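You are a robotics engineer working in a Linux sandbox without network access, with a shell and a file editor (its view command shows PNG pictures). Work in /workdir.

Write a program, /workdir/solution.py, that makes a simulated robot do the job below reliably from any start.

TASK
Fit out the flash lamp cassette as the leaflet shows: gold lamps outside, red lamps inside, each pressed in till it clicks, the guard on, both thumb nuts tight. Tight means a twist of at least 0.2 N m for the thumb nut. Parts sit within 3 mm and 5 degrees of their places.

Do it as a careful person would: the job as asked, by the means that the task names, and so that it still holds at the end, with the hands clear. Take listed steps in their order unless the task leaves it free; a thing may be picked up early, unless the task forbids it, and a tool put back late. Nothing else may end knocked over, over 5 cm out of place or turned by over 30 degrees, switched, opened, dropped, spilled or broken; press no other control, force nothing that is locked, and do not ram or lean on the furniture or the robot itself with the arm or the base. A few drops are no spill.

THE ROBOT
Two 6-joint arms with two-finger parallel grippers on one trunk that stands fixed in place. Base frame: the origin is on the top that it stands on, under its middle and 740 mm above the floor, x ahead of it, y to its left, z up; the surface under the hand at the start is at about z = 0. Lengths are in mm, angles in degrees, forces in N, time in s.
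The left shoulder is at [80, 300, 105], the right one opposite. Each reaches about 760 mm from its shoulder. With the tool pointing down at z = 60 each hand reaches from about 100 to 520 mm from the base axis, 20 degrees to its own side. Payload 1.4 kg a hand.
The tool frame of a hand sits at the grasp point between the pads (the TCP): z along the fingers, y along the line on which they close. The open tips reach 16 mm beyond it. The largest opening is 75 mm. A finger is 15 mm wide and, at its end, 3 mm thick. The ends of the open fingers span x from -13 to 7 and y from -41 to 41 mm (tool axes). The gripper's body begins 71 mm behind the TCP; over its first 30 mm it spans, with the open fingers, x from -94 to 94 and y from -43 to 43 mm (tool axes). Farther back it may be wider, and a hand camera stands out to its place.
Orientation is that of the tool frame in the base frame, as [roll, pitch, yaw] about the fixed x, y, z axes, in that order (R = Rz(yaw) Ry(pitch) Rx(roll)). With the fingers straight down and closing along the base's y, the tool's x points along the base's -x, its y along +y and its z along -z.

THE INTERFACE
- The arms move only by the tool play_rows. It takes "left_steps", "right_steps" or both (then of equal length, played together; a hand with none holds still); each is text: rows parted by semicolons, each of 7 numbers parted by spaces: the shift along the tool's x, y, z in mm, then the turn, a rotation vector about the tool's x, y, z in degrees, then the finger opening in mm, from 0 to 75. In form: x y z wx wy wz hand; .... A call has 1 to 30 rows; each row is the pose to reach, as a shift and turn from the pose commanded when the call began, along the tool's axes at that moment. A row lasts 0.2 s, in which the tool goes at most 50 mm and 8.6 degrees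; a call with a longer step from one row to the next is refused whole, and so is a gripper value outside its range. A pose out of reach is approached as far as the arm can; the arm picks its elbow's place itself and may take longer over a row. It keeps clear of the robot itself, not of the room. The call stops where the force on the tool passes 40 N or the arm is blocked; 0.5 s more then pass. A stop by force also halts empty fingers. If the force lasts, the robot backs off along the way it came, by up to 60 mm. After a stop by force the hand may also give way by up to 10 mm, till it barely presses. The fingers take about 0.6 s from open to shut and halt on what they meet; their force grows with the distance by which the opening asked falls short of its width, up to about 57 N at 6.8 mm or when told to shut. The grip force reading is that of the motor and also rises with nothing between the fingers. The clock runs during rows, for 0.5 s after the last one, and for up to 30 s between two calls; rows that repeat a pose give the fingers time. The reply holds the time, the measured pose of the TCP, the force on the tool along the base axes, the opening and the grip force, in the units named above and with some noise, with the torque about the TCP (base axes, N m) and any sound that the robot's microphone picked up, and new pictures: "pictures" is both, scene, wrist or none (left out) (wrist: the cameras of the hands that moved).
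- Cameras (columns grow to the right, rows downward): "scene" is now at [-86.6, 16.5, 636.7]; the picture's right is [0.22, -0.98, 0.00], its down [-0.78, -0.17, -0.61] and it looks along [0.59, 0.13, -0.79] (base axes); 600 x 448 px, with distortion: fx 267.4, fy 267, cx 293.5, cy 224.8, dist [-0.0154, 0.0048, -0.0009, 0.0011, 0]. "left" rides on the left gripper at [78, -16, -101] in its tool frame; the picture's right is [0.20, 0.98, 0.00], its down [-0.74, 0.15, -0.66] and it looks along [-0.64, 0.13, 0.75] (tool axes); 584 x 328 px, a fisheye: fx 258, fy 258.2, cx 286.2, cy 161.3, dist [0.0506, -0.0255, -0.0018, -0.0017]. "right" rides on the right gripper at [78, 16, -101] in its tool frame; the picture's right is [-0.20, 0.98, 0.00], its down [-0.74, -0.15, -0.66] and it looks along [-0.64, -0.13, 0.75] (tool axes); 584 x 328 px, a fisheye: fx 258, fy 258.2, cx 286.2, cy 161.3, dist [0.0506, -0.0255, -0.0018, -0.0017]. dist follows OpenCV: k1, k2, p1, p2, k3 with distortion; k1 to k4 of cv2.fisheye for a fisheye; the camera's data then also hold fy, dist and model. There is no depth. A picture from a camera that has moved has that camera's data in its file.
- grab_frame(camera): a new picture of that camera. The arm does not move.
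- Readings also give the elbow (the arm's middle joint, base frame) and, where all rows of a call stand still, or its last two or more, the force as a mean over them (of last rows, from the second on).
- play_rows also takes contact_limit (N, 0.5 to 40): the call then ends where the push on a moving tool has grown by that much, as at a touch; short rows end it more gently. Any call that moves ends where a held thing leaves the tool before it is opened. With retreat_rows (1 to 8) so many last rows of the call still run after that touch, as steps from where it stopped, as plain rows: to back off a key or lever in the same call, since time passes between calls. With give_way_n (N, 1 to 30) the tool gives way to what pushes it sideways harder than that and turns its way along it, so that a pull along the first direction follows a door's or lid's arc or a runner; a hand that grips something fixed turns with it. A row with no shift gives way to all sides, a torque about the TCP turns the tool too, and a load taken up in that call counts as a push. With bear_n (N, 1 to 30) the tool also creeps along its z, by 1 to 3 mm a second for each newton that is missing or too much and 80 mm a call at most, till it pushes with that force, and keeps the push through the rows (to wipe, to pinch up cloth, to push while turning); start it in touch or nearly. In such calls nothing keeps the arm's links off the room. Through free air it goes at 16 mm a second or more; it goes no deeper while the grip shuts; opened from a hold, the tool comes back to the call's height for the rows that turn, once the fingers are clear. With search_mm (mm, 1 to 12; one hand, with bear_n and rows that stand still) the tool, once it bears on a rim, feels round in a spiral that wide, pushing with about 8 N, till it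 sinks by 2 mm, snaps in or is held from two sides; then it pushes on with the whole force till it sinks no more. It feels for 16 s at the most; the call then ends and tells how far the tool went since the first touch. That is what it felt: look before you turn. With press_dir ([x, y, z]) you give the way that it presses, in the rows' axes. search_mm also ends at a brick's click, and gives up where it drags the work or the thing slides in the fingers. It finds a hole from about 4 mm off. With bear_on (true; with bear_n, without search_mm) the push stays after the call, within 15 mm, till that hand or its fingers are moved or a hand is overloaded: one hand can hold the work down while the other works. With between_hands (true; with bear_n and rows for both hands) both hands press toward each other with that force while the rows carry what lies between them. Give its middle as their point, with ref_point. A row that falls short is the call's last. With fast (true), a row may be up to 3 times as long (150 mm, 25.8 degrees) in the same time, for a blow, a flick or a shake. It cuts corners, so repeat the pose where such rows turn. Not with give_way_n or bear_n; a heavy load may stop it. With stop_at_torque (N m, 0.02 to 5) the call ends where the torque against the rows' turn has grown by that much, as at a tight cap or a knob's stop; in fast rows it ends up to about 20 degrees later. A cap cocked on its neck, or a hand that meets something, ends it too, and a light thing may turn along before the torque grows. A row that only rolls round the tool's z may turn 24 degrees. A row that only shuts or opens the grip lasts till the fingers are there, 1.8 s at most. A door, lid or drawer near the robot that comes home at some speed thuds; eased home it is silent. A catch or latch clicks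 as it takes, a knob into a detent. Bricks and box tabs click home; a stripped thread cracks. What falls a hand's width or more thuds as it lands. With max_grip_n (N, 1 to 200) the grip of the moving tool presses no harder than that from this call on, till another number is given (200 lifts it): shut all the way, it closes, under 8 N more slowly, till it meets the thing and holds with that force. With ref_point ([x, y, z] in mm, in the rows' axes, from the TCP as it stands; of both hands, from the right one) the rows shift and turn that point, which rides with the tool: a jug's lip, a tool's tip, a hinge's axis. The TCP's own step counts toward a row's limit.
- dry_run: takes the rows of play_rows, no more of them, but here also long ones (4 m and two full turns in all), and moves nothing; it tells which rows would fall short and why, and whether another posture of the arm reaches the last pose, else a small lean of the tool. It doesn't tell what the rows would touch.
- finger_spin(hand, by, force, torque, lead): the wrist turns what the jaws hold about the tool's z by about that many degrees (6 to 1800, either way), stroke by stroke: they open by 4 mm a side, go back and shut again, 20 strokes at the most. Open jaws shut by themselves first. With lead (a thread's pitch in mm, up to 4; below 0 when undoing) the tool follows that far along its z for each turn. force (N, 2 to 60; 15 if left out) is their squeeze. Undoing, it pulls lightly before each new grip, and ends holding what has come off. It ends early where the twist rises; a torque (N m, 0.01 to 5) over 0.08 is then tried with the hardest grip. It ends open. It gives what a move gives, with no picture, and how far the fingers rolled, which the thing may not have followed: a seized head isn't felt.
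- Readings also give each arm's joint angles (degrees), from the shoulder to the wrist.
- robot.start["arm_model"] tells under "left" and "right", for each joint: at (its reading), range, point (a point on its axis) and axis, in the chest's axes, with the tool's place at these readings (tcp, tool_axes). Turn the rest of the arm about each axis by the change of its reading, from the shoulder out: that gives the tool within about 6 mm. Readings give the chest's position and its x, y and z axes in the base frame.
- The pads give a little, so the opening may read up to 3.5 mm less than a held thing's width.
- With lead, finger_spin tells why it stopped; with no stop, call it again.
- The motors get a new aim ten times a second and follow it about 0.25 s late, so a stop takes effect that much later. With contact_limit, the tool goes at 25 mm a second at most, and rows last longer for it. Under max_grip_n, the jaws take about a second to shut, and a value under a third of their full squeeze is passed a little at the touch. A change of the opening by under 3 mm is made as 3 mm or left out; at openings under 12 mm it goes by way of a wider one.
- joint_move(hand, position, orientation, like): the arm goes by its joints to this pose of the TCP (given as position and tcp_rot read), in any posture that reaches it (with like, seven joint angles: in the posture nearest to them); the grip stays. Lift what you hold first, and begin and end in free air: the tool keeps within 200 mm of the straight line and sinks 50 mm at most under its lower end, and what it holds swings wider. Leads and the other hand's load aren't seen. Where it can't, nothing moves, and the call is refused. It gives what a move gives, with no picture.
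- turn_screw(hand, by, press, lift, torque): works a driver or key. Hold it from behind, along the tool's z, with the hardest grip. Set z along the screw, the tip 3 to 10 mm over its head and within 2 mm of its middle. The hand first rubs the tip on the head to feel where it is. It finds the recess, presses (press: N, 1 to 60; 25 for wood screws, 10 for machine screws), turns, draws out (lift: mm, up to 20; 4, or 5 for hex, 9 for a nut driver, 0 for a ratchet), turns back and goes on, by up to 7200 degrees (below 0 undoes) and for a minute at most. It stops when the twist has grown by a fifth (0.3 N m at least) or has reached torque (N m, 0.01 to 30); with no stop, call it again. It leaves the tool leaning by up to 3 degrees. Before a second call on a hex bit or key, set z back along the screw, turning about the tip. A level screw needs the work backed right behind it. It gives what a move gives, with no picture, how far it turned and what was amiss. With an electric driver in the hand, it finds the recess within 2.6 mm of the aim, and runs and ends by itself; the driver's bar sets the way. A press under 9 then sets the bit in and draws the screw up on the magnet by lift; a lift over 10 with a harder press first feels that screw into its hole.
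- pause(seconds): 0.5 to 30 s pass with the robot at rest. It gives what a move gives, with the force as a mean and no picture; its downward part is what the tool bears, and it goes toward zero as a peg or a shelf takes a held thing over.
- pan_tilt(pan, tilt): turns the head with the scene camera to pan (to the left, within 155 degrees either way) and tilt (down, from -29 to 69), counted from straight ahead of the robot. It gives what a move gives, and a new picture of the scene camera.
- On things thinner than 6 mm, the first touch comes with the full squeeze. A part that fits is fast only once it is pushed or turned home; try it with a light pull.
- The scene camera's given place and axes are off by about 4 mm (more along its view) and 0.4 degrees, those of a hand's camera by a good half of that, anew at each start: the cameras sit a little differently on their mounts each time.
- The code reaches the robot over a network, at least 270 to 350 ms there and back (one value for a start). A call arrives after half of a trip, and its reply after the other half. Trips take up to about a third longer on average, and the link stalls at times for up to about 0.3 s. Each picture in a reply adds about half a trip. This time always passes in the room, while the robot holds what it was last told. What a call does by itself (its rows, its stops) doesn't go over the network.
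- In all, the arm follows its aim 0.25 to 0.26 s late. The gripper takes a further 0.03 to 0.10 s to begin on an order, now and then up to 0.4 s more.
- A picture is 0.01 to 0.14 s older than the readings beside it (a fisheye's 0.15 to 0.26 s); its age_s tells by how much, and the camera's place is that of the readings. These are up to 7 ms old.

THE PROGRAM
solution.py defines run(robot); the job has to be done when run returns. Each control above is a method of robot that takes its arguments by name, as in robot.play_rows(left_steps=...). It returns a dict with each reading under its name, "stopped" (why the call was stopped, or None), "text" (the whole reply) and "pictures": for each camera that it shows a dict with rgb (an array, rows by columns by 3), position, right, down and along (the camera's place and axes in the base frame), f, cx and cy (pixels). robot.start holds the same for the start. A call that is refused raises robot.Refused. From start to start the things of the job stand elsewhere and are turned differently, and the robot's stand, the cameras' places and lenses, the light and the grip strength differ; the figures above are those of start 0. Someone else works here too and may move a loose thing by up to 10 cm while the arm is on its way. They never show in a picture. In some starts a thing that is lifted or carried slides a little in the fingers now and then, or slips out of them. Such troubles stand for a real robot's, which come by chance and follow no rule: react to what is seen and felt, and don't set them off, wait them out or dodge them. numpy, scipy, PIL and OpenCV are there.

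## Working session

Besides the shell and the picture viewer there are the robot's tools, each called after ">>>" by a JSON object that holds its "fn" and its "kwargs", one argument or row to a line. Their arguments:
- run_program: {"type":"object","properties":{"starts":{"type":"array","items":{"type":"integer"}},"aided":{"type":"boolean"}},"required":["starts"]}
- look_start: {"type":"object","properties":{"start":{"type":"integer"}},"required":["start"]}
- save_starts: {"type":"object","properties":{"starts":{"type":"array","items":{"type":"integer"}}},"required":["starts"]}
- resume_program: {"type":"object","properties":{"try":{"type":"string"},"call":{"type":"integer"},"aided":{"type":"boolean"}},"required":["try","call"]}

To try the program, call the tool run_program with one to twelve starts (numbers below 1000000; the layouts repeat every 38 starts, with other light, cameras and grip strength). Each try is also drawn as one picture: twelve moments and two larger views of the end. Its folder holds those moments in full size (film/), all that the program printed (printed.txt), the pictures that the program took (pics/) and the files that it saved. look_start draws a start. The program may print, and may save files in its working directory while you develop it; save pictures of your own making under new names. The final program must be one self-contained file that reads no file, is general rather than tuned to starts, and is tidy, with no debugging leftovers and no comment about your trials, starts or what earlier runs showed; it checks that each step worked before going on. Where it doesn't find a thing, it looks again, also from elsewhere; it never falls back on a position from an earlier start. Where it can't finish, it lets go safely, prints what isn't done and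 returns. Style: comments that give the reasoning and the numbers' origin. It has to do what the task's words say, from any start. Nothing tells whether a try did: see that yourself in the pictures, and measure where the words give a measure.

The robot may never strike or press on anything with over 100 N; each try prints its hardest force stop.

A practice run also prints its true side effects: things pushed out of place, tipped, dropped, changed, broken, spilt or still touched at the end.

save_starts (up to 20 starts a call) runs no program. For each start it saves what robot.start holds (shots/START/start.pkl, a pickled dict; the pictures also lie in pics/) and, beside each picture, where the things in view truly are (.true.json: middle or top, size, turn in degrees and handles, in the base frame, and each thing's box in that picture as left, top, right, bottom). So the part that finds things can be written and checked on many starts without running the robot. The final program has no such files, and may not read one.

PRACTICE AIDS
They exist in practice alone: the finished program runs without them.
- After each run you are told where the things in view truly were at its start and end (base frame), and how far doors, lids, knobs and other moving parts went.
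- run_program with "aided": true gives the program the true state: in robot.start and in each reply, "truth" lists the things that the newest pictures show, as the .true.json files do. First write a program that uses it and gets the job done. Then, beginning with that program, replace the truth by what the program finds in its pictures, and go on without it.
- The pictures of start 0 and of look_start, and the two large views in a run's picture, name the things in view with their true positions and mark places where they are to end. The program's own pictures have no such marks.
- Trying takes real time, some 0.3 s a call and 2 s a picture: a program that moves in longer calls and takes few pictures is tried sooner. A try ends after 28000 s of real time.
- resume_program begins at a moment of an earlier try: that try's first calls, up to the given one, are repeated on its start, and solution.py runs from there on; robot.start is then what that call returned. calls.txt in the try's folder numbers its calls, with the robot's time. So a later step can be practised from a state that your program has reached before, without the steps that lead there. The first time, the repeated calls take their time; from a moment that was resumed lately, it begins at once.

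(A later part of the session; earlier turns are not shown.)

```bash
cd /workdir; cat src/k_job*
```

```text
# ---------------------------------------------------------------- the job

class Job:
    CARRY = 85      # height of a carried part: just over the cassette, so that it cannot fall far
    SINK = 4        # a command this far beyond a touch pushes with 1 to 2 N (the arm gives 2.5 mm per N)

    def __init__(self, robot):
        self.robot, self.estimate = robot, Filter()
        self.mishaps = Trouble, robot.Refused, ValueError       # the last is a sum that has no answer
        self.arms = [Arm(robot, side, self.estimate) for side in ("left", "right")]
        self.bench = Bench(self.estimate, self.arms)
        self.planner, self.cassette = Planner(self.bench, self.arms), self.bench.cassette
        self.parts = [SORTS[kind](self.estimate, kind, self.bench, place) for kind, place in STEPS]

    # ---- moving

    def travel(self, arm, tool, **options):
        arm.swing(self.planner.route(arm, arm.angles_for(tool)), **options)

    def cruise(self, arm, outward=55):
        """Draw an arm in and turn it outward: out of the other's way and the scene camera's view."""
        goal = arm.cruise + arm.linkage.senses * [outward * np.sign(arm.linkage.foot[1]), 0, 0, 0, 0, 0]
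        if np.abs(goal - arm.angles).max() > 5:
            arm.swing(self.planner.route(arm, goal))

    def make_way(self, worker=None):
        for arm in self.arms:
            if arm is not worker:
                self.cruise(arm)

    def rise(self, arm):
        """Draw back out of touch, then go up to where the arm can travel. A part comes out of the
        cassette only straight up."""
        draw = raised if arm.load and self.bench.on_cassette(arm.load.at()) else backed
        steps = np.linspace(0, Planner.HOVER, 6)
        arm.slide(draw(arm.at(), steps[arm.room(draw(arm.at(), steps)) > 0].max(initial=0)))
        lowest = carry(arm.at(), self.planner.carried(arm))[:, 2].min()
        arm.slide(self.planner.near(arm, raised(arm.at(), max(self.CARRY - 10 - lowest, 0))), 1.0)

    # ---- looking

    def scenery(self):
        return [self.cassette] + [part for part in self.parts if part.holder]

    def look_at(self, arm, tool, back):
        """Take a picture of where the TCP would be at a pose, and tell whether the arm could."""
        lookout = self.planner.lookout(arm, tool, back)
        if lookout is not None:
            self.make_way(arm)
            self.travel(arm, lookout, opening=75, look=True, may_stop=True)
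        return lookout is not None

    def see(self, arm, things, least=0.5):
        """Fit things near their estimated poses in the hand's picture, and give those of which
        the `least` share of the outline fitted. Only they are learned from."""
        view, good = arm.picture(), things
        while good:
            fit = fit_outlines(self.estimate, view, good, things + self.scenery())
            if min(fit.shares.values()) >= least:
                self.estimate.x, self.estimate.cov = fit.x, fit.cov
                break
            good = [thing for thing in good if fit.shares[thing] >= least]
        keep(self, arm, view, things, 'see')  # DEV
        return good

    def best_shape(self, view, piece, hint):
        """The shape in which a piece fits a picture best, and that fit. Upright is tried first,
        and it takes a close fit and a clear lead to overrule that."""
        best = None
        for shape in piece.shapes:
            piece.shape = shape
            fit = fit_outlines(self.estimate, view, [piece], self.scenery(), hint)
            if best is None or (fit.shares[piece] > 0.8 and fit.votes[piece] > best[1].votes[piece] + 2):
                best = shape, fit
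        log('find', piece.kind, '%.2f' % best[1].shares[piece], 'shape', piece.shapes.index(best[0]), best[1].votes[piece])  # DEV
        return best

    def find(self, arm, piece, guesses=0, least=0.6):
        """Search the hand's picture for a piece within 12 cm of its last place, and fit it.
        While the arm's errors are unknown, search under several guesses of them."""
        view, last, hints = arm.picture(), piece.at(), []
        low, high = last[:2, 3] - 120, last[:2, 3] + 120
        for fitted in self.parts:
            if fitted.done and fitted.kind == piece.kind:
                view.hide(fitted.shape, inverse(view.camera(self.estimate.x)) @ fitted.at())
        anywhere = piece is self.cassette or piece.askew
        heights, count = ((8, 25, 42), 4) if piece.askew else ([0], 2)
        for camera, height in itertools.product(map(view.camera, self.estimate.guesses(guesses)), heights):
            for score, frame in search(view, camera, piece.pattern, piece.level + height, low, high, count):
                if score > piece.least_score and (anywhere or not self.bench.on_cassette(frame)):
                    hints.append((score, inverse(camera) @ piece.alike(frame)))
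        hints.sort(key=lambda hint: -hint[0])
        best = None
        for _, hint in hints[:4 * count]:
            shape, fit = self.best_shape(view, piece, hint)
            worth = fit.shares[piece] - apart(piece.at(fit.x), last) / 400      # of like parts, the nearest
            if fit.shares[piece] >= least and (best is None or worth > best[0]):
                best = worth, shape, fit.x, fit.cov
        if best:
            _, piece.shape, self.estimate.x, self.estimate.cov = best
            mark(view, piece, self.scenery())  # DEV
        keep(self, arm, view, [piece], 'find')  # DEV
        return bool(best)

    def find_part(self, arm, part, mislaid):
        """Find a part on the table. A mislaid one may also lie on the cassette or lean on it."""
        def found(askew, least):
            part.expect(last, askew)
            part.doubt(MOVED)
            return self.find(arm, part, least=least)

        last = part.at()
        if mislaid:
            self.see(arm, self.cassette.marks())    # tells where in the picture the fitted parts are
            if found(True, 0.7) and self.bench.at_cassette(part):
                log('  askew', carry(part.at(), part.pins).ravel())  # DEV
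                return True
        return found(False, 0.6)

    def take_stock(self, picture):
        """Note from a picture of the scene camera what is where."""
        axes = np.array([picture["right"], picture["down"], picture["along"]]).T
        camera = pose(picture["position"], Rotation.from_matrix(axes).as_matrix())
        view = View(picture, lambda state: camera, None)
        self.bench.chart(view, camera)
        score, frame = search(view, camera, self.cassette.pattern, 0, (120, -400), (600, 450))[0]
        log('stock: cassette %.2f' % score, frame[:2, 3], 'leaflet %.2f' % self.bench.leaflet_score, self.bench.leaflet[:2, 3])  # DEV
        if self.cassette.frame is None:
            self.cassette.put(frame, SEEN_FROM_AFAR)
        elif score > 0.7 and length(gap(self.cassette.at(), self.cassette.alike(frame)) / SEEN_FROM_AFAR.clip(3)) > 3:
            self.cassette.put(self.cassette.alike(frame), SEEN_FROM_AFAR)
        kinds = [part.kind for part in self.parts if not part.done]
        self.bench.loose = [sighting for kind in set(kinds)
                            for sighting in self.bench.sight(view, camera, kind, kinds.count(kind) + 1)]
        log('  ', ' '.join('%s %.2f %d,%d' % (kind, score, *frame[:2, 3]) for kind, score, frame in sorted(self.bench.loose, key=lambda s: s.kind)))  # DEV

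    def surveys(self):
        """Take stock again and again: ahead, then to either side with that side's arm turned away."""
        pan, tilt = self.robot.start["head pan, tilt"]
        self.bench.seen[:] = False
        for aside in (0, 35, -35):
            for arm in self.arms:
                self.cruise(arm, 105 if aside * arm.linkage.foot[1] > 0 else 55)
            self.take_stock(self.robot.pan_tilt(pan=pan + aside, tilt=tilt)["pictures"]["scene"])
            yield

    def looks(self, part):
        """Sightings of such a part, from one look after another, ever more thorough."""
        kind = part.kind
        for _ in self.surveys():
            yield [sighting for sighting in self.bench.loose if sighting.kind == kind]
        # Only a hand's camera can see behind the cassette and the arms' columns.
        for spot in self.bench.unseen_spots():
            arm = min(self.arms, key=lambda arm: length(spot - arm.linkage.foot))
            if self.look_at(arm, hand_pose(spot, heading(spot - arm.linkage.foot), 10), 140):
                view = arm.picture()
                log('spot', spot)  # DEV
                keep(self, arm, view, [], 'sweep')  # DEV
                yield self.bench.sight(view, view.camera(self.estimate.x), kind, 2, spot[:2] - 200, spot[:2] + 200)

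    def calibrate(self, arm):
        """Learn an arm's errors from three unlike views of the cassette that bear each other out.
        Tell whether it got them."""
        self.make_way(arm)
        before, fitted = (self.estimate.x.copy(), self.estimate.cov.copy()), 0
        for aside, pitch, height, back in 2 * ((0, 10, 200, 140), (-50, 5, 150, 120), (50, 5, 130, 110),
                                               (20, 15, 230, 180), (-20, 0, 170, 110)):
            middle = self.cassette.at()[:3, 3]
            yaw = heading(middle - arm.linkage.foot) + aside
            tool = hand_pose(middle + turn(Z * yaw) @ (-back, 0, height), yaw, pitch)
            self.travel(arm, self.planner.near(arm, tool), settle=True, look=True, may_stop=True)
            # A true fit of the bare cassette takes in some 0.9 of its outline, one that is
            # half a slot off 0.65 at the most.
            if fitted and self.see(arm, [self.cassette], least=0.66):
                fitted += 1
            else:
                self.estimate.x, self.estimate.cov = (part.copy() for part in before)
                note_op('restore', before)  # DEV
                fitted = int(self.find(arm, self.cassette, guesses=15, least=0.7))
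            if fitted == 3:
                return True
        self.estimate.x, self.estimate.cov = before
        return False

    def prepare(self):
        self.take_stock(self.robot.start["pictures"]["scene"])
        for arm in self.arms:
            self.see(arm, arm.fingers)      # tells how the camera sits on its mount
        for arm in self.arms:
            if not (self.calibrate(arm) or any(self.calibrate(arm) for _ in self.surveys())):
                raise Trouble(f"the {arm.side} hand's camera does not make out the cassette")
            log('offsets', self.estimate.x[arm.offsets], 'stand', self.estimate.x[arm.stand], 'mount', self.estimate.x[arm.mount])  # DEV

    # ---- picking up and laying down

    def fetch(self, part):
        """Find a part of this one's kind and pick it up. Gives the plan for it."""
        def effort(sighting):
            part.expect(sighting.frame)
            return min(self.planner.plan(part, relay=False).cost, 4) - 4 * sighting.score

        if part.kind in self.bench.mislaid:
            part.expect(self.bench.mislaid[part.kind])
            if plan := self.pick(part, mislaid=True):
                del self.bench.mislaid[part.kind]
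                return plan
        tried = []
        for sightings in self.looks(part):
            for sighting in sorted(sightings, key=effort):
                if all(apart(sighting.frame, frame) > 20 for frame in tried):
                    tried.append(sighting.frame)
                    part.expect(sighting.frame)
                    if plan := self.pick(part):
                        return plan
        raise Trouble(f"no {part.name} was found within reach")

    def pick(self, part, mislaid=False):
        """Look at a sighted part from close by and grip it. Gives None if it is not to be had."""
        plan = self.planner.plan(part)
        for _ in range(5):
            if plan is NO_PLAN:
                break
            arm, back = plan.arm, 130 if mislaid else 90
            if not (self.look_at(arm, plan.source @ plan.grip, back) and self.find_part(arm, part, mislaid)):
                break
            arm.stay(opening=part.opening)      # the controller judges poses by the fingers as they are
            plan = self.planner.allowed_plan(part, arm)
            logplan(part, plan)  # DEV
            if plan.arm is arm:
                if self.grip(part, plan):
                    return plan
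                self.planner.shun(plan)
                self.rise(arm)
        return None

    def grip(self, part, plan):
        """Close in on a part that has just been found, and tell whether it is in the jaws."""
        arm = plan.arm
        part.put(plan.source, (SEEN_FROM_AFAR + part.askew * ASKEW).clip(0, 3))
        if plan.home:
            part.place = inverse(self.cassette.at()) @ plan.target
        self.travel(arm, backed(plan.source @ plan.grip, Planner.HOVER), opening=part.opening, settle=True, look=True)
        if not self.see(arm, [part]):
            return False
        depth = 10 if part.askew else self.SINK     # off the table, its height is known less well
        arm.slide(raised(part.at() @ plan.grip, -depth), settle=True, free=False)
        arm.stay(opening=0, look=True)
        # On the cassette, the jaws may have caught something that is fixed.
        if abs(arm.width - part.width) > 2.5 or (part.askew and self.held_fast(arm, part)):
            arm.stay(opening=part.opening)
            return False
        self.bench.loose = self.bench.others(part)
        if not part.askew:
            # One camera tells depth poorly. So the part is measured in the jaws while it still lies
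            # on the table, on which the fingers rest too, unless they are found well above it.
            log('  tips at %.1f' % arm.tips_height())  # DEV
            if arm.tips_height() < 3.5:
                self.estimate.learn(arm.tips_height, 0.3)
            part.put(part.on_table(arm.at() @ inverse(plan.grip)), part.shove)
            self.see(arm, [part], least=0.4)
        part.put(inverse(arm.at()) @ part.at(), part.play, arm, pivot=plan.grip[:3, 3] * (1, 1, 0))
        arm.load, arm.plan, part.overturned = part, plan, False
        return True

    @staticmethod
    def held_fast(arm, part):
        """Whether the part in the jaws withstands a light pull: 3 to 4 N, too little to tip the cassette."""
        if part.kind == "guard":
            return False    # nothing holds it till the nuts are on, but its weight would feel so
        touch, height = arm.read, arm.read[2, 3]
        arm.slide(raised(arm.at(), 10), settle=True, free=False)
        if arm.read[2, 3] - height > 4:
            return False
        arm.play([touch] * 3, free=False)
        return True

    def let_go(self, arm, part):
        arm.load = None
        arm.stay(opening=part.opening)
        self.rise(arm)

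    def lay_down(self, part, arm, tool):
        """Lay a held part on the table, with the tool at this pose."""
        self.travel(arm, self.planner.near(arm, raised(tool, self.CARRY - part.level)))
        self.travel(arm, backed(tool, Planner.HOVER))
        arm.slide(raised(tool, -self.SINK), free=False)
        part.put(tool @ part.local(), SEEN_FROM_AFAR)
        self.let_go(arm, part)

    # ---- fitting

    def watch(self, arm, part):
        """Measure a part at the fingers against the cassette. Either may have shifted since the last look."""
        marks = self.cassette.marks()
        part.doubt(part.play)
        self.cassette.doubt([0.2, 0.2, 0, 0, 0, 0.05])
        good = self.see(arm, marks + [part], least=0.45)
        if not set(marks) & set(good):
            self.cassette.doubt(MOVED)
            if not self.find(arm, self.cassette):
                raise Trouble("the cassette is not where it was")
        if part not in good:
            part.doubt(part.slip)
            if not self.see(arm, [part], least=0.4):
                if not arm.load:
                    part.lose()
                raise Trouble(f"the {part.name} is not where it should be")

    def hold_over(self, part, arm, offset):
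        """Move a held part to an offset from its seat, and give how far its pins then are from their aims."""
        arm.slide(pose(offset) @ part.seat() @ inverse(part.local()), settle=True, look=True)
        self.watch(arm, part)
        log('over', offset, part.off_seat().ravel(), 'in hand', gap(inverse(self.dev_grip), part.local()))  # DEV
        return carry(part.at(), part.pins) - carry(pose(offset) @ part.seat(), part.pins)

    def lead_in(self, part, arm):
        """Steer a held part over its seat and let it down into the clips or onto the studs."""
        over = raised(part.seat(), self.CARRY - part.place[2, 3]) @ inverse(part.local())
        self.travel(arm, self.planner.near(arm, over), look=True)
        self.watch(arm, part)
        # What error is left lies along the line of sight, so further tries are aimed off along it.
        for nearer in (0, 2, -2, 4):
            aside = nearer * unit(arm.at()[:3, 0] * (1, 1, 0))
            self.hold_over(part, arm, aside + (part.rim + 12) * Z)
            for _ in range(4):
                if length(self.hold_over(part, arm, aside + (part.rim + 4) * Z)[:, :2]).max() < 0.8:
                    break
            for step in part.way_in:
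                arm.slide(pose(aside) @ part.seat() @ step @ inverse(part.local()), speed=0.25, settle=True, free=False)
            touch = arm.command
            arm.push(touch, 0, 4, look=True)    # enough to bring both its ends down
            part.doubt(part.slip * (0, 0, 0, 0.3, 0.3, 0))      # this may tilt it in the jaws
            self.watch(arm, part)
            log('over', aside - 2 * Z, part.off_seat().ravel(), 'in hand', gap(inverse(self.dev_grip), part.local()))  # DEV
            height = part.off_seat()[:, 2].max()
            arm.push(touch, 4, 0)
            if arm.clicks or height < part.entered:
                return
        raise Trouble(f"the {part.name} stays up on the rim of its place")

    def click_in(self, lamp, arm):
        """Press harder and harder until the clips are heard to take the lamp."""
        touch, force = arm.command, 0
        for harder in range(9, 37, 3):
            if arm.clicks:
                break
            if arm.push(touch, force, harder, may_stop=True)["stopped"]:
                force = 0       # a stop unwinds the arm
                break
            force = harder
        arm.push(touch, force, 0)       # or the hand would dive as the fingers open
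        log('clicked', arm.clicks, 'at', force)  # DEV
        if not arm.clicks and not self.held_fast(arm, lamp):
            lamp.overturned = True      # the clips take it only the right way up
            raise Trouble(f"the {lamp.name} has not clicked in")

    def screw_down(self, nut, plan):
        """Turn a nut on its stud clockwise, stroke by stroke, until it is tight."""
        def tool(angle):
            return about(nut.seat()[:3, 3], -Z * angle) @ nut.seat() @ grip

        def arc(start, end):
            return [arm.aim(tool(angle)) for angle in np.linspace(start, end, int(abs(end - start) / 20) + 2)[1:]]

        arm, loose_grip = plan.arm, raised(plan.grip, -1.5)     # the tips stay 4.5 mm over the guard
        grip = raised(inverse(nut.local()), -self.SINK) if arm.load else loose_grip     # a light push starts the thread
        frictions, twists, probes = [], [0], 0
        for _ in range(int(3600 / plan.sweep)):     # the thread has a little over six turns
            angle, tight = 0, False
            while angle < plan.sweep - 5 and not tight:
                if probes:
                    angle += 5
                    arm.play([arm.command] + [arm.aim(tool(angle))] * 3, opening=0, free=False)
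                    twists.append(arm.twist() - np.median(frictions or 0.1))
                    log('probe', angle, 'twist %.2f' % twists[-1])  # DEV
                    tight = min(twists[-2:]) > 0.3      # 0.2 is asked for, and a reading is good to 0.05
                    probes = 5 if twists[-1] > 0.1 else probes - 1
                elif arm.arrive([arm.command] + arc(angle, plan.sweep), opening=0, free=False,
                                fast=True, stop_at_torque=0.15, may_stop=True)["stopped"]:
                    angle, probes = (heading(tool(0)[:3, 1]) - heading(arm.at()[:3, 1]) + 20) % 360 - 20, 5
                else:
                    angle = plan.sweep
                    frictions.append(arm.twist())
                    log('friction %.2f' % frictions[-1])  # DEV
                if abs(arm.width - nut.width) > 2.5:
                    raise Trouble("the thumb nut is not between the fingers")
            arm.load, grip = None, loose_grip
            nut.put(nut.place, [0.3, 0.3, 4, 0, 0, 0], self.cassette)
            if tight:
                arm.stay(opening=nut.opening, look=True)
            else:
                arm.arrive([arm.command] + arc(angle, 0), opening=nut.opening, fast=True, settle=True, look=True)
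            seen = nut in self.see(arm, self.cassette.marks() + [nut])
            log('nut at %.1f' % nut.local()[2, 3], seen)  # DEV
            if tight and seen and nut.local()[2, 3] > nut.down + 3:
                raise Trouble("the thumb nut binds before it is down on the guard")
            if tight:
                return
        raise Trouble("the thumb nut turns without getting tight")

    def go_back_to(self, nut, plan):
        """Bring the open fingers down round a nut that is on its stud already."""
        self.travel(plan.arm, raised(nut.seat() @ plan.grip, Planner.HOVER), opening=nut.opening, settle=True, look=True)
        self.watch(plan.arm, nut)
        plan.arm.slide(nut.seat() @ plan.grip, settle=True)

    def seat(self, part, plan):
        arm, place = plan.arm, part.place
        self.dev_grip = plan.grip  # DEV
        arm.clicks = 0
        if arm.load:
            self.lead_in(part, arm)
        else:
            self.go_back_to(part, plan)
        if part.kind == "nut":
            self.screw_down(part, plan)
            place = raised(place, part.down - place[2, 3])
        elif part.kind == "guard":
            self.cassette.guard = part
        else:
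            self.click_in(part, arm)
        part.put(place, [0.7, 0.7, 0.2, 0.1, 0.1, 0.3], self.cassette)
        part.done = True
        self.let_go(arm, part)

    def fit(self, part):
        """Fit one part, by way of the table if it lies amiss or no single grip will do.
        After a mishap, begin anew."""
        plan = None
        for _ in range(10):
            try:
                self.back_out(part)
                if part.done:
                    return
                if part.holder is not self.cassette:
                    plan = None
                    plan = self.fetch(part)
                    self.rise(plan.arm)
                if plan.home:
                    return self.seat(part, plan)
                self.lay_down(part, plan.arm, plan.target @ plan.grip)
            except self.mishaps as trouble:
                print(f"Trying again: {trouble}.")
                log('TROUBLE', trouble)  # DEV
                if plan:
                    self.planner.shun(plan)
                else:
                    self.planner.shunned.clear()
        raise Trouble(f"the {part.name} could not be fitted")

    def back_out(self, part):
        """Get the hands clear. If one of them still holds the part, it lays it on the table."""
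        for arm in self.arms:
            if arm.load and not self.held_fast(arm, part):
                self.rise(arm)
                self.lay_down(part, arm, self.planner.set_down(arm))
                part.lose()
            elif arm.load or arm.tips_height() < self.CARRY - 20:
                self.let_go(arm, part)


def run(robot):
    robot = Rec(robot)  # DEV
    job = Job(robot)
    part = job.parts[0]
    try:
        job.prepare()
        for part in job.parts:
            job.fit(part)
            log('DONE', part.name)  # DEV
        print("The cassette is fitted out.")
    except job.mishaps as trouble:
        print(f"Stopped: {trouble}. Not fitted: {', '.join(part.name for part in job.parts if not part.done)}.")
        log('STOPPED', trouble)  # DEV
    try:
        job.back_out(part)
        job.make_way()
    except job.mishaps as trouble:
        print(f"The hands could not be drawn back: {trouble}.")
```

```bash
cd /workdir; cat src/a_* src/b_* src/c_*
```

```text
"""Fit out the flash lamp cassette: red lamps, gold lamps, guard, thumb nuts.

The arms' readings are some degrees off, while the parts have about a millimetre
of play. So every picture is matched, edge by edge, with 3-D models of the parts,
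and one Kalman filter learns from these matches both where the parts are and how
each arm errs. A part is steered home with it and its seat in the same picture.

Units: mm, degrees, N. A pose is a 4 x 4 matrix. A "read" pose is one as the
motors tell it; all others are true poses in the base frame.
"""
import itertools
import re
from collections import namedtuple

import cv2
import numpy as np
from scipy.ndimage import map_coordinates
from scipy.spatial import ConvexHull
from scipy.spatial.transform import Rotation


class Trouble(Exception):
    """A step did not work; the text says what was seen or felt."""


# ---------------------------------------------------------------- geometry
# These helpers take single values as well as stacks of them.

X, Y, Z = np.eye(3)


def turn(vector):
    """Rotation matrix of a rotation vector in degrees."""
    vector = np.asarray(vector, float)
    flat = Rotation.from_rotvec(vector.reshape(-1, 3), degrees=True).as_matrix()
    return flat.reshape(vector.shape + (3,))


def pose(place=(0, 0, 0), rotation=np.eye(3)):
    place, rotation = np.asarray(place, float), np.asarray(rotation, float)
    out = np.zeros(np.broadcast_shapes(place.shape[:-1], rotation.shape[:-2]) + (4, 4))
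    out[..., :3, :3], out[..., :3, 3], out[..., 3, 3] = rotation, place, 1
    return out


def flat_pose(x, y, z, yaw):
    return pose([x, y, z], turn(Z * yaw))


def inverse(frame):
    return np.linalg.inv(frame)


def carry(frame, points):
    """Points (n x 3) given in a frame, seen from outside that frame."""
    return points @ np.swapaxes(frame[..., :3, :3], -1, -2) + frame[..., None, :3, 3]


def nudge(six):
    """Pose from a shift and a rotation vector."""
    six = np.asarray(six, float)
    return pose(six[..., :3], turn(six[..., 3:]))


def gap(start, end):
    """Shift and rotation vector that lead from one pose to another, in the first one's axes."""
    step = inverse(start) @ end
    vector = Rotation.from_matrix(step[..., :3, :3].reshape(-1, 3, 3)).as_rotvec(degrees=True)
    return np.concatenate([step[..., :3, 3], vector.reshape(step.shape[:-2] + (3,))], -1)


def apart(one, other):
    """The level distance between two poses."""
    return length((one - other)[..., :2, 3])


def about(point, vector):
    """The motion that turns the world by a rotation vector about a point."""
    return pose(point, turn(vector)) @ pose(-np.asarray(point, float))


def raised(frame, height):
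    return pose(np.multiply.outer(height, Z)) @ frame


def backed(tool, distance):
    """A tool pose drawn back along the fingers."""
    return tool @ pose(np.multiply.outer(distance, -Z))


def hand_pose(place, yaw, pitch=0.0, roll=0.0):
    """Fingers down and the camera looking toward `yaw`; then the tips swung that way by
    `pitch` and to the left by `roll`."""
    swing = turn(np.multiply.outer(yaw, Z)) @ turn(np.multiply.outer(roll, X)) @ turn(np.multiply.outer(pitch, -Y))
    return pose(place, swing @ np.diag([-1.0, 1, -1]))


def heading(vector):
    return np.degrees(np.arctan2(vector[..., 1], vector[..., 0]))


def length(vector):
    return np.linalg.norm(vector, axis=-1)


def unit(vector):
    return vector / (length(vector)[..., None] + 1e-9)


def ramp(value, zero, one):
    return np.clip((value - zero) / (one - zero), 0, 1)


def grid(*axes):
    return np.array(list(itertools.product(*axes)), float)


# ---------------------------------------------------------------- the parts' shapes
# Sizes were measured from the hand cameras' pictures. In every part's own frame
# x runs along the lamps and z is up; z = 0 is its underside, for a lamp its middle.

SLOT_PITCH = 38.0
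SEAT_Z = 24.0           # middle of a lamp that has clicked in
BAR_TOP = 40.0          # the blue end bars, on which the guard lies
STUD_X, STUD_TOP = 125.0, 54.0
LAMP_HALF, CAP_X, CAP_HALF_WIDTH, CAP_HALF_HEIGHT = 108.0, 88.0, 8.0, 9.0
TUBE_RADIUS, TUBE_RISE = 5.5, 2.0      # the tube's axis lies this far above the caps' middle
STRIP_TOP, HANDLE_HALF, HANDLE_TOP = 4.0, 7.0, 20.0
NUT_RADIUS, NUT_TOP, NUT_MIDDLE, COLLAR_TOP = 13.4, 18.0, 12.5, 7.0
TIP = 16.5              # the shut fingers reach this far beyond the TCP
ENDS = (-1, 1)


def box(xs, ys, zs, round_off=0.0):
    """Corners of a box, or points on one with rounded edges."""
    if not round_off:
        return grid(xs, ys, zs)
    core = grid(*[(min(span) + round_off, max(span) - round_off) for span in (xs, ys, zs)])
    ball = grid(*[(-1, 0, 1)] * 3)
    return (core[:, None] + round_off * unit(ball)).reshape(-1, 3)


def drum(radius, zs, x=0.0, sides=20):
    angles = np.linspace(0, 2 * np.pi, sides, endpoint=False)
    return np.array([(x + radius * np.cos(a), radius * np.sin(a), z) for a in angles for z in zs])


class Shape:
    """Convex pieces as (colour class, points). The outlines of the sharp ones are sought in
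    the pictures; the rough ones only hide other pieces or lie behind them."""

    def __init__(self, sharp, rough=()):
        self.colours = np.array([colour for colour, _ in (*sharp, *rough)])
        self.pieces = [points for _, points in (*sharp, *rough)]
        planes, edges = [], []
        for number, points in enumerate(self.pieces):
            hull = ConvexHull(points)
            planes.append(np.unique(hull.equations.round(5), axis=0))
            for face, neighbours in enumerate(hull.neighbors if number < len(sharp) else ()):
                for other in neighbours[neighbours > face]:
                    normals = hull.equations[[face, other], :3]
                    if normals[0] @ normals[1] < 0.9999:
                        ends = np.intersect1d(hull.simplices[face], hull.simplices[other])
                        edges.append([*points[ends], *normals, [number] * 3])
        self.first_plane = np.cumsum([0] + [len(p) for p in planes[:-1]])
        self.planes = np.concatenate(planes)
        self.edges = np.array(edges).reshape(-1, 5, 3)

    def outline(self, eye, spacing):
        """Points on the pieces' outlines as seen from the eye, `spacing` radians apart,
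        with the outward direction and the piece's number at each."""
        start, end, one, two, piece = self.edges.transpose(1, 0, 2)
        on_rim = ((eye - start) * one).sum(1) * ((eye - start) * two).sum(1) < 0
        sight = (start + end) / 2 - eye
        seen_length = on_rim * length(np.cross(end - start, sight)) / length(sight) ** 2
        marks = np.cumsum(seen_length)
        steps = np.arange(spacing / 2, marks[-1], spacing)
        edge = np.searchsorted(marks, steps)
        along = (start - end)[edge]
        points = end[edge] + along * ((marks[edge] - steps) / seen_length[edge])[:, None]
        outward = unit(np.cross(along, points - eye))
        outward *= np.sign((outward * (one + two)[edge]).sum(1))[:, None]
        return points, outward, piece[edge, 0].astype(int)

    def hit(self, eye, points):
        """What the rays from the eye through the points meet first: how far on
        (1 is at the point, inf is nothing) and its colour class."""
        slope = (points - eye).astype(np.float32) @ self.planes[:, :3].T.astype(np.float32)
        slope[np.abs(slope) < 1e-6] = 1e-6
        cross = -(self.planes @ np.append(eye, 1)).astype(np.float32) / slope
        enter = np.maximum.reduceat(np.where(slope < 0, cross, 0), self.first_plane, axis=1)
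        leave = np.minimum.reduceat(np.where(slope > 0, cross, np.inf), self.first_plane, axis=1)
        depth = np.where(leave > enter, enter, np.inf)
        return depth.min(1), self.colours[depth.argmin(1)]


def cassette_shape():
    section = [(8.7, 15.0), (10.9, 15.0), (8.7, 22.0), (9.5, 24.8), (11.7, 28.3)]    # a flared brass leaf
    sharp, rough = [], [box((-135, 135), (-103, 103), (0, 9))]
    for end in ENDS:
        bar = box((115.4 * end, 134.6 * end), (-103.8, 103.8), (0, BAR_TOP - 0.2), 2.3)
        bar[bar[:, 2] < 9.2, 2] = 9.2       # below this lies the grey base
        sharp.append(("bar", bar))
        rough.append(drum(3, (BAR_TOP, STUD_TOP), STUD_X * end, 8))
        rough.append(box((-115, 115), (102 * end, 104 * end), (0, 30)))
        for y in SLOT_PITCH * np.arange(-2, 3):
            rough.append(box((86 * end, 114 * end), (y - 12, y + 12), (0, 15)))
            rough.append(box((109 * end, 114 * end), (y - 11, y + 11), (0, 26)))
            for side in ENDS:
                leaf = [(x * end, y + out * side, z) for x in (90.2, 106.2) for out, z in section]
                sharp.append(("gold", np.array(leaf)))
    return Shape(sharp, [("pale", points) for points in rough])


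def tube_axis(rolled=0):
    return (CAP_HALF_WIDTH - CAP_HALF_HEIGHT) * Z - rolled * TUBE_RISE * Y if rolled else TUBE_RISE * Z


def lamp_shape(colour, rolled=0):
    """A lamp upright, or on its side with its underside toward y = `rolled` (1 or -1). It then
    lies a little lower and shows its caps' contacts, which sit 2 mm toward the underside."""
    wide, high = (CAP_HALF_HEIGHT, CAP_HALF_WIDTH) if rolled else (CAP_HALF_WIDTH, CAP_HALF_HEIGHT)
    middle = (high - CAP_HALF_HEIGHT) * Z

    def on_both_caps(colour, points):
        return [(colour, points * (end, 1, 1) + middle) for end in ENDS]

    # Of a ceramic cap only the lit top stands out, up to the middle of its rounded edges.
    flat = wide - (0.2 if rolled else 0.8)
    top = np.concatenate([box((CAP_X, LAMP_HALF), (-flat, flat), [high]),
                          box((CAP_X + 2, LAMP_HALF - 2), (0.2 - wide, wide - 0.2), [high - 0.9])])
    tube = drum(TUBE_RADIUS, (-CAP_X, CAP_X), sides=16)[:, ::-1] + tube_axis(rolled)
    sharp = [(colour, tube), *on_both_caps("cream", top)]
    if rolled:
        sharp += on_both_caps("contact", box((93, 103), (-2 * rolled, 6 * rolled), (high, high + 0.1)))
    return Shape(sharp, on_both_caps("pale", box((CAP_X, LAMP_HALF), (-wide, wide), (-high, high - 1))))


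def guard_shape():
    sharp = [("dark", box((-HANDLE_HALF, HANDLE_HALF), (-98, 98), (STRIP_TOP, HANDLE_TOP), 2.3))]
    rough = [("pale", box((-115, 115), (y - 1, y + 1), (1, 3))) for y in SLOT_PITCH * np.arange(-2.5, 3)]
    for end in ENDS:
        # Only a strip's top looks pale: its polished sides mirror the table.
        sharp.append(("pale", box((115 * end, 135.2 * end), (-98, 98), (STRIP_TOP - 0.1, STRIP_TOP))))
        rough.append(("table", box((115.2 * end, 134.8 * end), (-97.8, 97.8), (0, STRIP_TOP - 0.2))))
        sharp.append(("hole", drum(3.9, (STRIP_TOP, STRIP_TOP + 0.1), STUD_X * end, 12)))
        rough.append(("pale", box((60 * end - 1, 60 * end + 1), (-96, 96), (3, 5))))
    return Shape(sharp, rough)


def nut_shape(toppled=None):
    """A nut upright, or in a `toppled` pose, which its collar and its bore then give away."""
    chamfer = 1.5
    head = np.concatenate([drum(NUT_RADIUS, (COLLAR_TOP + chamfer, NUT_TOP - chamfer), sides=36),
                           drum(NUT_RADIUS - chamfer, (COLLAR_TOP, NUT_TOP), sides=36)])
    collar, bore = drum(7, (0, COLLAR_TOP), sides=16), drum(3, (NUT_TOP, NUT_TOP + 0.1), sides=12)
    if toppled is None:
        return Shape([("dark", head)], [("gold", collar)])
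    return Shape([("dark", carry(toppled, head)), ("gold", carry(toppled, collar)), ("bore", carry(toppled, bore))])


def finger_tips(opening):
    """The corners of the fingers' ends, which are 15 mm wide and 3 mm thick, in the tool's axes."""
    return grid((-7.5, 7.5), (-opening / 2 - 3, opening / 2 + 3), [TIP])


def finger_backs(opening):
    """Corners on the fingers' outer sides, 25 and 55 mm from their ends."""
    return np.concatenate([grid((back, 6), (-opening / 2 - thick, opening / 2 + thick), [TIP - far])
                           for far, back, thick in ((25, -26, 8), (55, -54, 22))])


def finger_shape(side):
    """One finger, in the tool's axes, with its inner face at y = 0. Its tip is exact, to
    find the camera's place by; the rest, and the gripper's body, only mask the picture."""
    def slab(*levels):
        return np.concatenate([grid((back, front), (inner * side, outer * side), [z])
                               for z, back, front, inner, outer in levels])
    return Shape([("dark", slab((15.5, -4.5, 6, 0, 2.75), (-8.5, -25.75, 5.5, 0, 7.5)))],
                 [("dark", slab((-8.5, -26, 6, 0, 8), (-30, -46, 6, 1.4, 17))),
                  ("dark", slab((-30, -46, 6, 1.4, 17), (-50, -62, 7, 2.8, 29), (-75, -94, 7, 4.5, 30))),
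                  ("dark", slab((-69, -94, 8, -60, 30), (-110, -94, 8, -60, 30)))])


SHAPES = {"cassette": cassette_shape(), "red": lamp_shape("red"), "gold": lamp_shape("gold"),
          "guard": guard_shape(), "nut": nut_shape()}
FINGERS = {side: finger_shape(side) for side in ENDS}


# ---------------------------------------------------------------- pictures

TABLE_RGB = np.array([80.0, 100.0, 89.0])   # the green top in a camera without a cast


class View:
    """One picture: its lens, its colour classes and, as a function of the filter's
    state, the camera's pose. `masks` are (shape, pose in the camera's axes) of the hand."""

    def __init__(self, picture, camera, state, masks=(), table=TABLE_RGB):
        self.camera = camera
        self.rgb = picture["rgb"].astype(np.float32)
        self.focal = np.array([picture["f"], picture["fy"]])
        self.middle = np.array([picture["cx"], picture["cy"]])
        self.dist, self.fisheye = picture["dist"], picture["model"] == "fisheye"
        self.usable = self._usable_pixels()
        for shape, frame in masks:
            self.hide(shape, frame)
        self.table = self._table_colour(camera(state), table)
        self.classes = self._classes(cv2.GaussianBlur(self.rgb, (0, 0), 0.6) * TABLE_RGB / self.table)

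    def pixels(self, points):
        """Picture positions of points given in the camera's axes (OpenCV's two lens models)."""
        side, depth, k = points[..., :2], points[..., 2], self.dist
        if self.fisheye:
            angle = np.arctan2(length(side), depth)
            a2 = np.minimum(angle, 1.4) ** 2
            spot = unit(side) * (angle * (1 + a2 * (k[0] + a2 * (k[1] + a2 * (k[2] + a2 * k[3])))))[..., None]
        else:
            spot = np.clip(side / np.maximum(depth, 1)[..., None], -2, 2)
            r2 = (spot ** 2).sum(-1, keepdims=True)
            skew = np.array([k[3], k[2]])
            spot = spot * (1 + r2 * (k[0] + r2 * (k[1] + r2 * k[4])) + 2 * (spot @ skew)[..., None]) + r2 * skew
        return spot * self.focal + self.middle

    @staticmethod
    def sample(image, pixels):
        return map_coordinates(image, [pixels[..., 1], pixels[..., 0]], order=1)

    def _usable_pixels(self):
        """All but the rim and the fisheye's black corners."""
        rows, columns = np.indices(self.rgb.shape[:2])
        usable = np.zeros(rows.shape, np.float32)
        usable[3:-3, 3:-3] = 1
        if self.fisheye:
            usable[np.hypot(columns - self.middle[0], rows - self.middle[1]) > 280] = 0
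        return usable

    def hide(self, shape, frame):
        """Make no use of the pixels that a shape covers at this pose in the camera's axes."""
        for points in shape.pieces:
            # Straight edges bend in a fisheye, so their middles are projected too.
            middles = ((points[:, None] + points) / 2).reshape(-1, 3)
            outline = cv2.convexHull(self.pixels(carry(frame, middles)).round().astype(np.int32))
            cv2.fillConvexPoly(self.usable, outline, 0)

    def _table_colour(self, camera, otherwise):
        """Cast and exposure differ, so the greenish pixels that fall on the table set the white."""
        spots = self.pixels(carry(inverse(camera), grid(range(100, 620, 12), range(-450, 560, 12), [0])))
        spots = spots[self.sample(self.usable, spots) > 0.5].astype(int)
        colours = cv2.blur(self.rgb, (5, 5))[spots[:, 1], spots[:, 0]] + 1
        red, green, blue = np.log(colours).T
        excess = green - (red + blue) / 2       # 0.16 on the table under any cast, near 0 on grey
        on_table = (excess > 0.11) & (excess < 0.3) & (np.abs(red - blue) < 0.6) & (colours[:, 1] > 50)
        return np.median(colours[on_table], axis=0) if on_table.sum() > 100 else otherwise

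    @staticmethod
    def _classes(rgb):
        """How well each pixel fits each colour class, from 0 to 1. The limits lie between the
        parts' colours: log(G/R), log(G/B) is (0.2, 0.1) on the table, (-1.5, -0.1) on a red
        lamp, (-0.3, 1.2) on brass or a gold lamp, (0.6, -0.6) on a bar and about 0 on grey."""
        red, green, blue = np.moveaxis(np.log(rgb + 8), -1, 0)
        level = rgb.mean(-1) / TABLE_RGB.mean()
        out = {"blue": ramp(blue - red, 0.35, 0.8) * ramp(blue - green, 0.05, 0.3),
               "gold": ramp(green - blue, 0.2, 0.6) * ramp(red - green, 0.9, 0.6) * ramp(red - blue, 0.1, 0.4),
               "red": ramp(red - green, 0.1, 0.6) * ramp(green - blue, 0.6, 0.3)}
        plain = 1 - np.maximum.reduce(list(out.values()))
        out["table"] = plain * ramp(green - red, 0.07, 0.15) * ramp(level, 0.4, 0.55) * ramp(level, 1.8, 1.5)
        # Darkness goes on beyond 1, so that a black part still stands out from its shadow.
        out["dark"] = plain * np.maximum(2 * np.log(0.85 / (level + 0.01)), 0) * (1 - out["table"])
        out["pale"] = plain * ramp(level, 0.6, 0.9) * (1 - out["table"])
        out["hole"] = 1 - out["pale"]
        # A cap's top is brighter than all round it but the reflector, and 0.11 yellower than that.
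        out["cream"] = plain * np.maximum(6 * (np.minimum(red, green) - blue) + 1.5 * np.log(level + 0.01), 0)
        out["nut"] = np.maximum(out["dark"], out["gold"])       # a toppled one shows its brass collar
        # Edges need only a step in a class: a contact is greyer than its cap, a bore darker than its
        # nut, and a glossy bar is bluer than the table even where it mirrors the grey guard.
        out["bar"] = ramp(blue - green, -0.08, 0.3) * ramp(blue - red, -0.1, 0.2)
        out["contact"], out["bore"] = -2 * out["cream"], -2 * np.log(level + 0.01)
        return out

    def edges(self, spots, outward, colours, reach):
        """Seek where each spot's colour class ends, within its reach in pixels along its outward
        direction. Gives the distances and which of them were found."""
        most = np.ceil(reach.max(initial=1))
        steps = np.arange(-most - 1.5, most + 1.6, 0.5)
        lines = spots[:, None] + outward[:, None] * steps[:, None]
        profile = np.zeros(lines.shape[:2])
        for colour in set(colours):
            profile[colours == colour] = self.sample(self.classes[colour], lines[colours == colour])
        away = np.abs(steps[3:-3]) / reach[:, None]
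        drop = (profile[:, :-6] - profile[:, 6:]) * (away <= 1)
        best = (drop - 0.2 * away).argmax(1)
        distance = steps[3:-3][best]
        # To a fraction of a pixel, the edge is where the colour is half way between its sides.
        across = np.arange(-2, 2.1, 0.5)
        for _ in range(2):
            lines = spots[:, None] + outward[:, None] * (distance[:, None] + across)[..., None]
            rgb = np.stack([self.sample(self.rgb[..., c], lines) for c in range(3)], -1)
            rgb -= rgb[:, -1:]
            inner = np.clip((rgb * rgb[:, :1]).sum(2) / ((rgb[:, :1] ** 2).sum(2) + 1e-6), 0, 1)
            distance = distance + np.clip(0.25 * (inner[:, 1:] + inner[:, :-1]).sum(1) - 2, -1, 1)
        return distance, drop[np.arange(len(best)), best] > 0.4

    def plan_view(self, camera, xs, ys, z, colour):
        """A colour class laid on a level plane: 1 for it, -1 against it, 0 where unseen."""
        points = np.stack(np.broadcast_arrays(xs[:, None], ys[None], float(z)), -1)
        spots = self.pixels(carry(inverse(camera), points)).astype(np.float32)
        evidence = ((2 * np.minimum(self.classes[colour], 1) - 1) * self.usable).astype(np.float32)
        return cv2.remap(evidence, spots[..., 0], spots[..., 1], cv2.INTER_LINEAR)


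def mirrored(xs, ys):
    return np.unique(np.concatenate([grid(xs, ys) * signs for signs in grid(ENDS, ENDS)]), axis=0)


def circle(radius, count):
    return drum(radius, [0], sides=count)[:, :2]


def lamp_pattern(colour):
    return [(0.35, colour, 1, mirrored(range(6, 84, 12), [0])),
            (0.30, "pale", 5, mirrored((93, 98, 103), [0])),
            (0.20, "table", 0, mirrored(range(10, 80, 20), [14])),
            (0.15, "table", 0, mirrored([124], (0, 6)))]


# What a part looks like from above: (weight, colour class, height, spots). A weight below
# zero wants the class absent. The weights of a pattern add up to 1, a perfect score.
PATTERNS = {
    "red": lamp_pattern("red"),
    "gold": lamp_pattern("gold"),
    "cassette": [(0.30, "blue", 38, mirrored((119, 131), range(10, 80, 15))),
                 (0.20, "blue", 38, mirrored((119, 125, 131), (90, 99))),
                 (-0.15, "blue", 38, mirrored((119, 125, 131), (112, 120))),
                 (-0.15, "blue", 42, mirrored((108, 142), range(10, 100, 20))),
                 (-0.20, "table", 20, mirrored(range(10, 80, 20), range(10, 100, 20)))],
    "guard": [(0.30, "dark", 15, mirrored([0], range(6, 95, 11))),
              (0.35, "pale", 1, mirrored((119, 131), range(10, 95, 14))),
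              (0.20, "table", 1, mirrored((32, 85, 105), (0, 38, 76))),
              (0.15, "table", 1, np.concatenate([mirrored([143], range(10, 95, 28)), mirrored((0, 125), [112])]))],
    "guarded": [(0.25, "dark", 55, mirrored([0], range(6, 95, 11))),
                (0.25, "pale", 44, mirrored((119, 131), range(24, 95, 14))),
                (0.20, "red", 25, mirrored(range(40, 84, 12), (0, 38))),
                (0.15, "gold", 25, mirrored(range(40, 84, 12), [76])),
                (0.15, "table", 0, np.concatenate([mirrored([175], range(10, 95, 28)), mirrored((0, 100), [140])]))],
    "nut": [(0.5, "nut", 14, np.concatenate([circle(5, 4), circle(10, 8)])),
            (0.5, "table", 14, circle(24, 16))],
    # The leaflet's frame is at the middle of its foot, with y toward the robot.
    "leaflet": [(0.35, "table", 0, grid(range(-200, 201, 25), [14])),
                (0.20, "table", 0, grid((-230, 230), (0, -20))),
                (-0.25, "table", 12, grid(range(-200, 201, 25), [-6])),
                (-0.20, "table", 40, grid((-195, 195), (-21, -30)))],
}
# A part that has fallen onto something has no table round it; that its main colour ends must do.
PATTERNS.update({"askew " + kind: [(-weight, PATTERNS[kind][0][1], *where) if colour == "table"
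                                   else (weight, colour, *where) for weight, colour, *where in PATTERNS[kind]]
                 for kind in ("red", "gold", "guard", "nut")})


def search(view, camera, kind, level, low, high, count=1, step=3.0):
    """The best matches of a part's pattern between two corners, its frame at height `level`,
    as (score, pose), best first."""
    pattern = PATTERNS[kind]
    radius = max(length(spots).max() for *_, spots in pattern)
    rim = int(radius / step) + 1
    xs, ys = (np.arange(low[i] - rim * step, high[i] + rim * step, step) for i in (0, 1))
    layers = [view.plan_view(camera, xs, ys, level + z, colour) * (weight / len(spots))
              for weight, colour, z, spots in pattern]
    rows, columns = len(xs) - 2 * rim, len(ys) - 2 * rim
    best, best_yaw = np.full((rows, columns), -1, np.float32), np.zeros((rows, columns))
    for yaw in [0] if "nut" in kind else np.arange(0, 180, 2.0):
        score = np.zeros_like(best)
        for layer, (*_, spots) in zip(layers, pattern):
            for i, j in (spots @ turn(Z * yaw)[:2, :2].T / step).round().astype(int) + rim:
                score += layer[i:i + rows, j:j + columns]
        best_yaw[score > best] = yaw
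        best = np.maximum(best, score)
    found = []
    for _ in range(count):
        i, j = np.unravel_index(best.argmax(), best.shape)
        found.append((float(best[i, j]), flat_pose(xs[i + rim], ys[j + rim], level, best_yaw[i, j])))
        # Strike out the weaker matches of the same part: those centred on its outline.
        spots = grid(xs[rim:rim + rows], ys[rim:rim + columns], [level])
        near = np.abs(carry(inverse(found[-1][1]), spots)[:, :2]) < (max(radius, 24), 20)
        best[near.all(1).reshape(best.shape)] = -1
    return found
```

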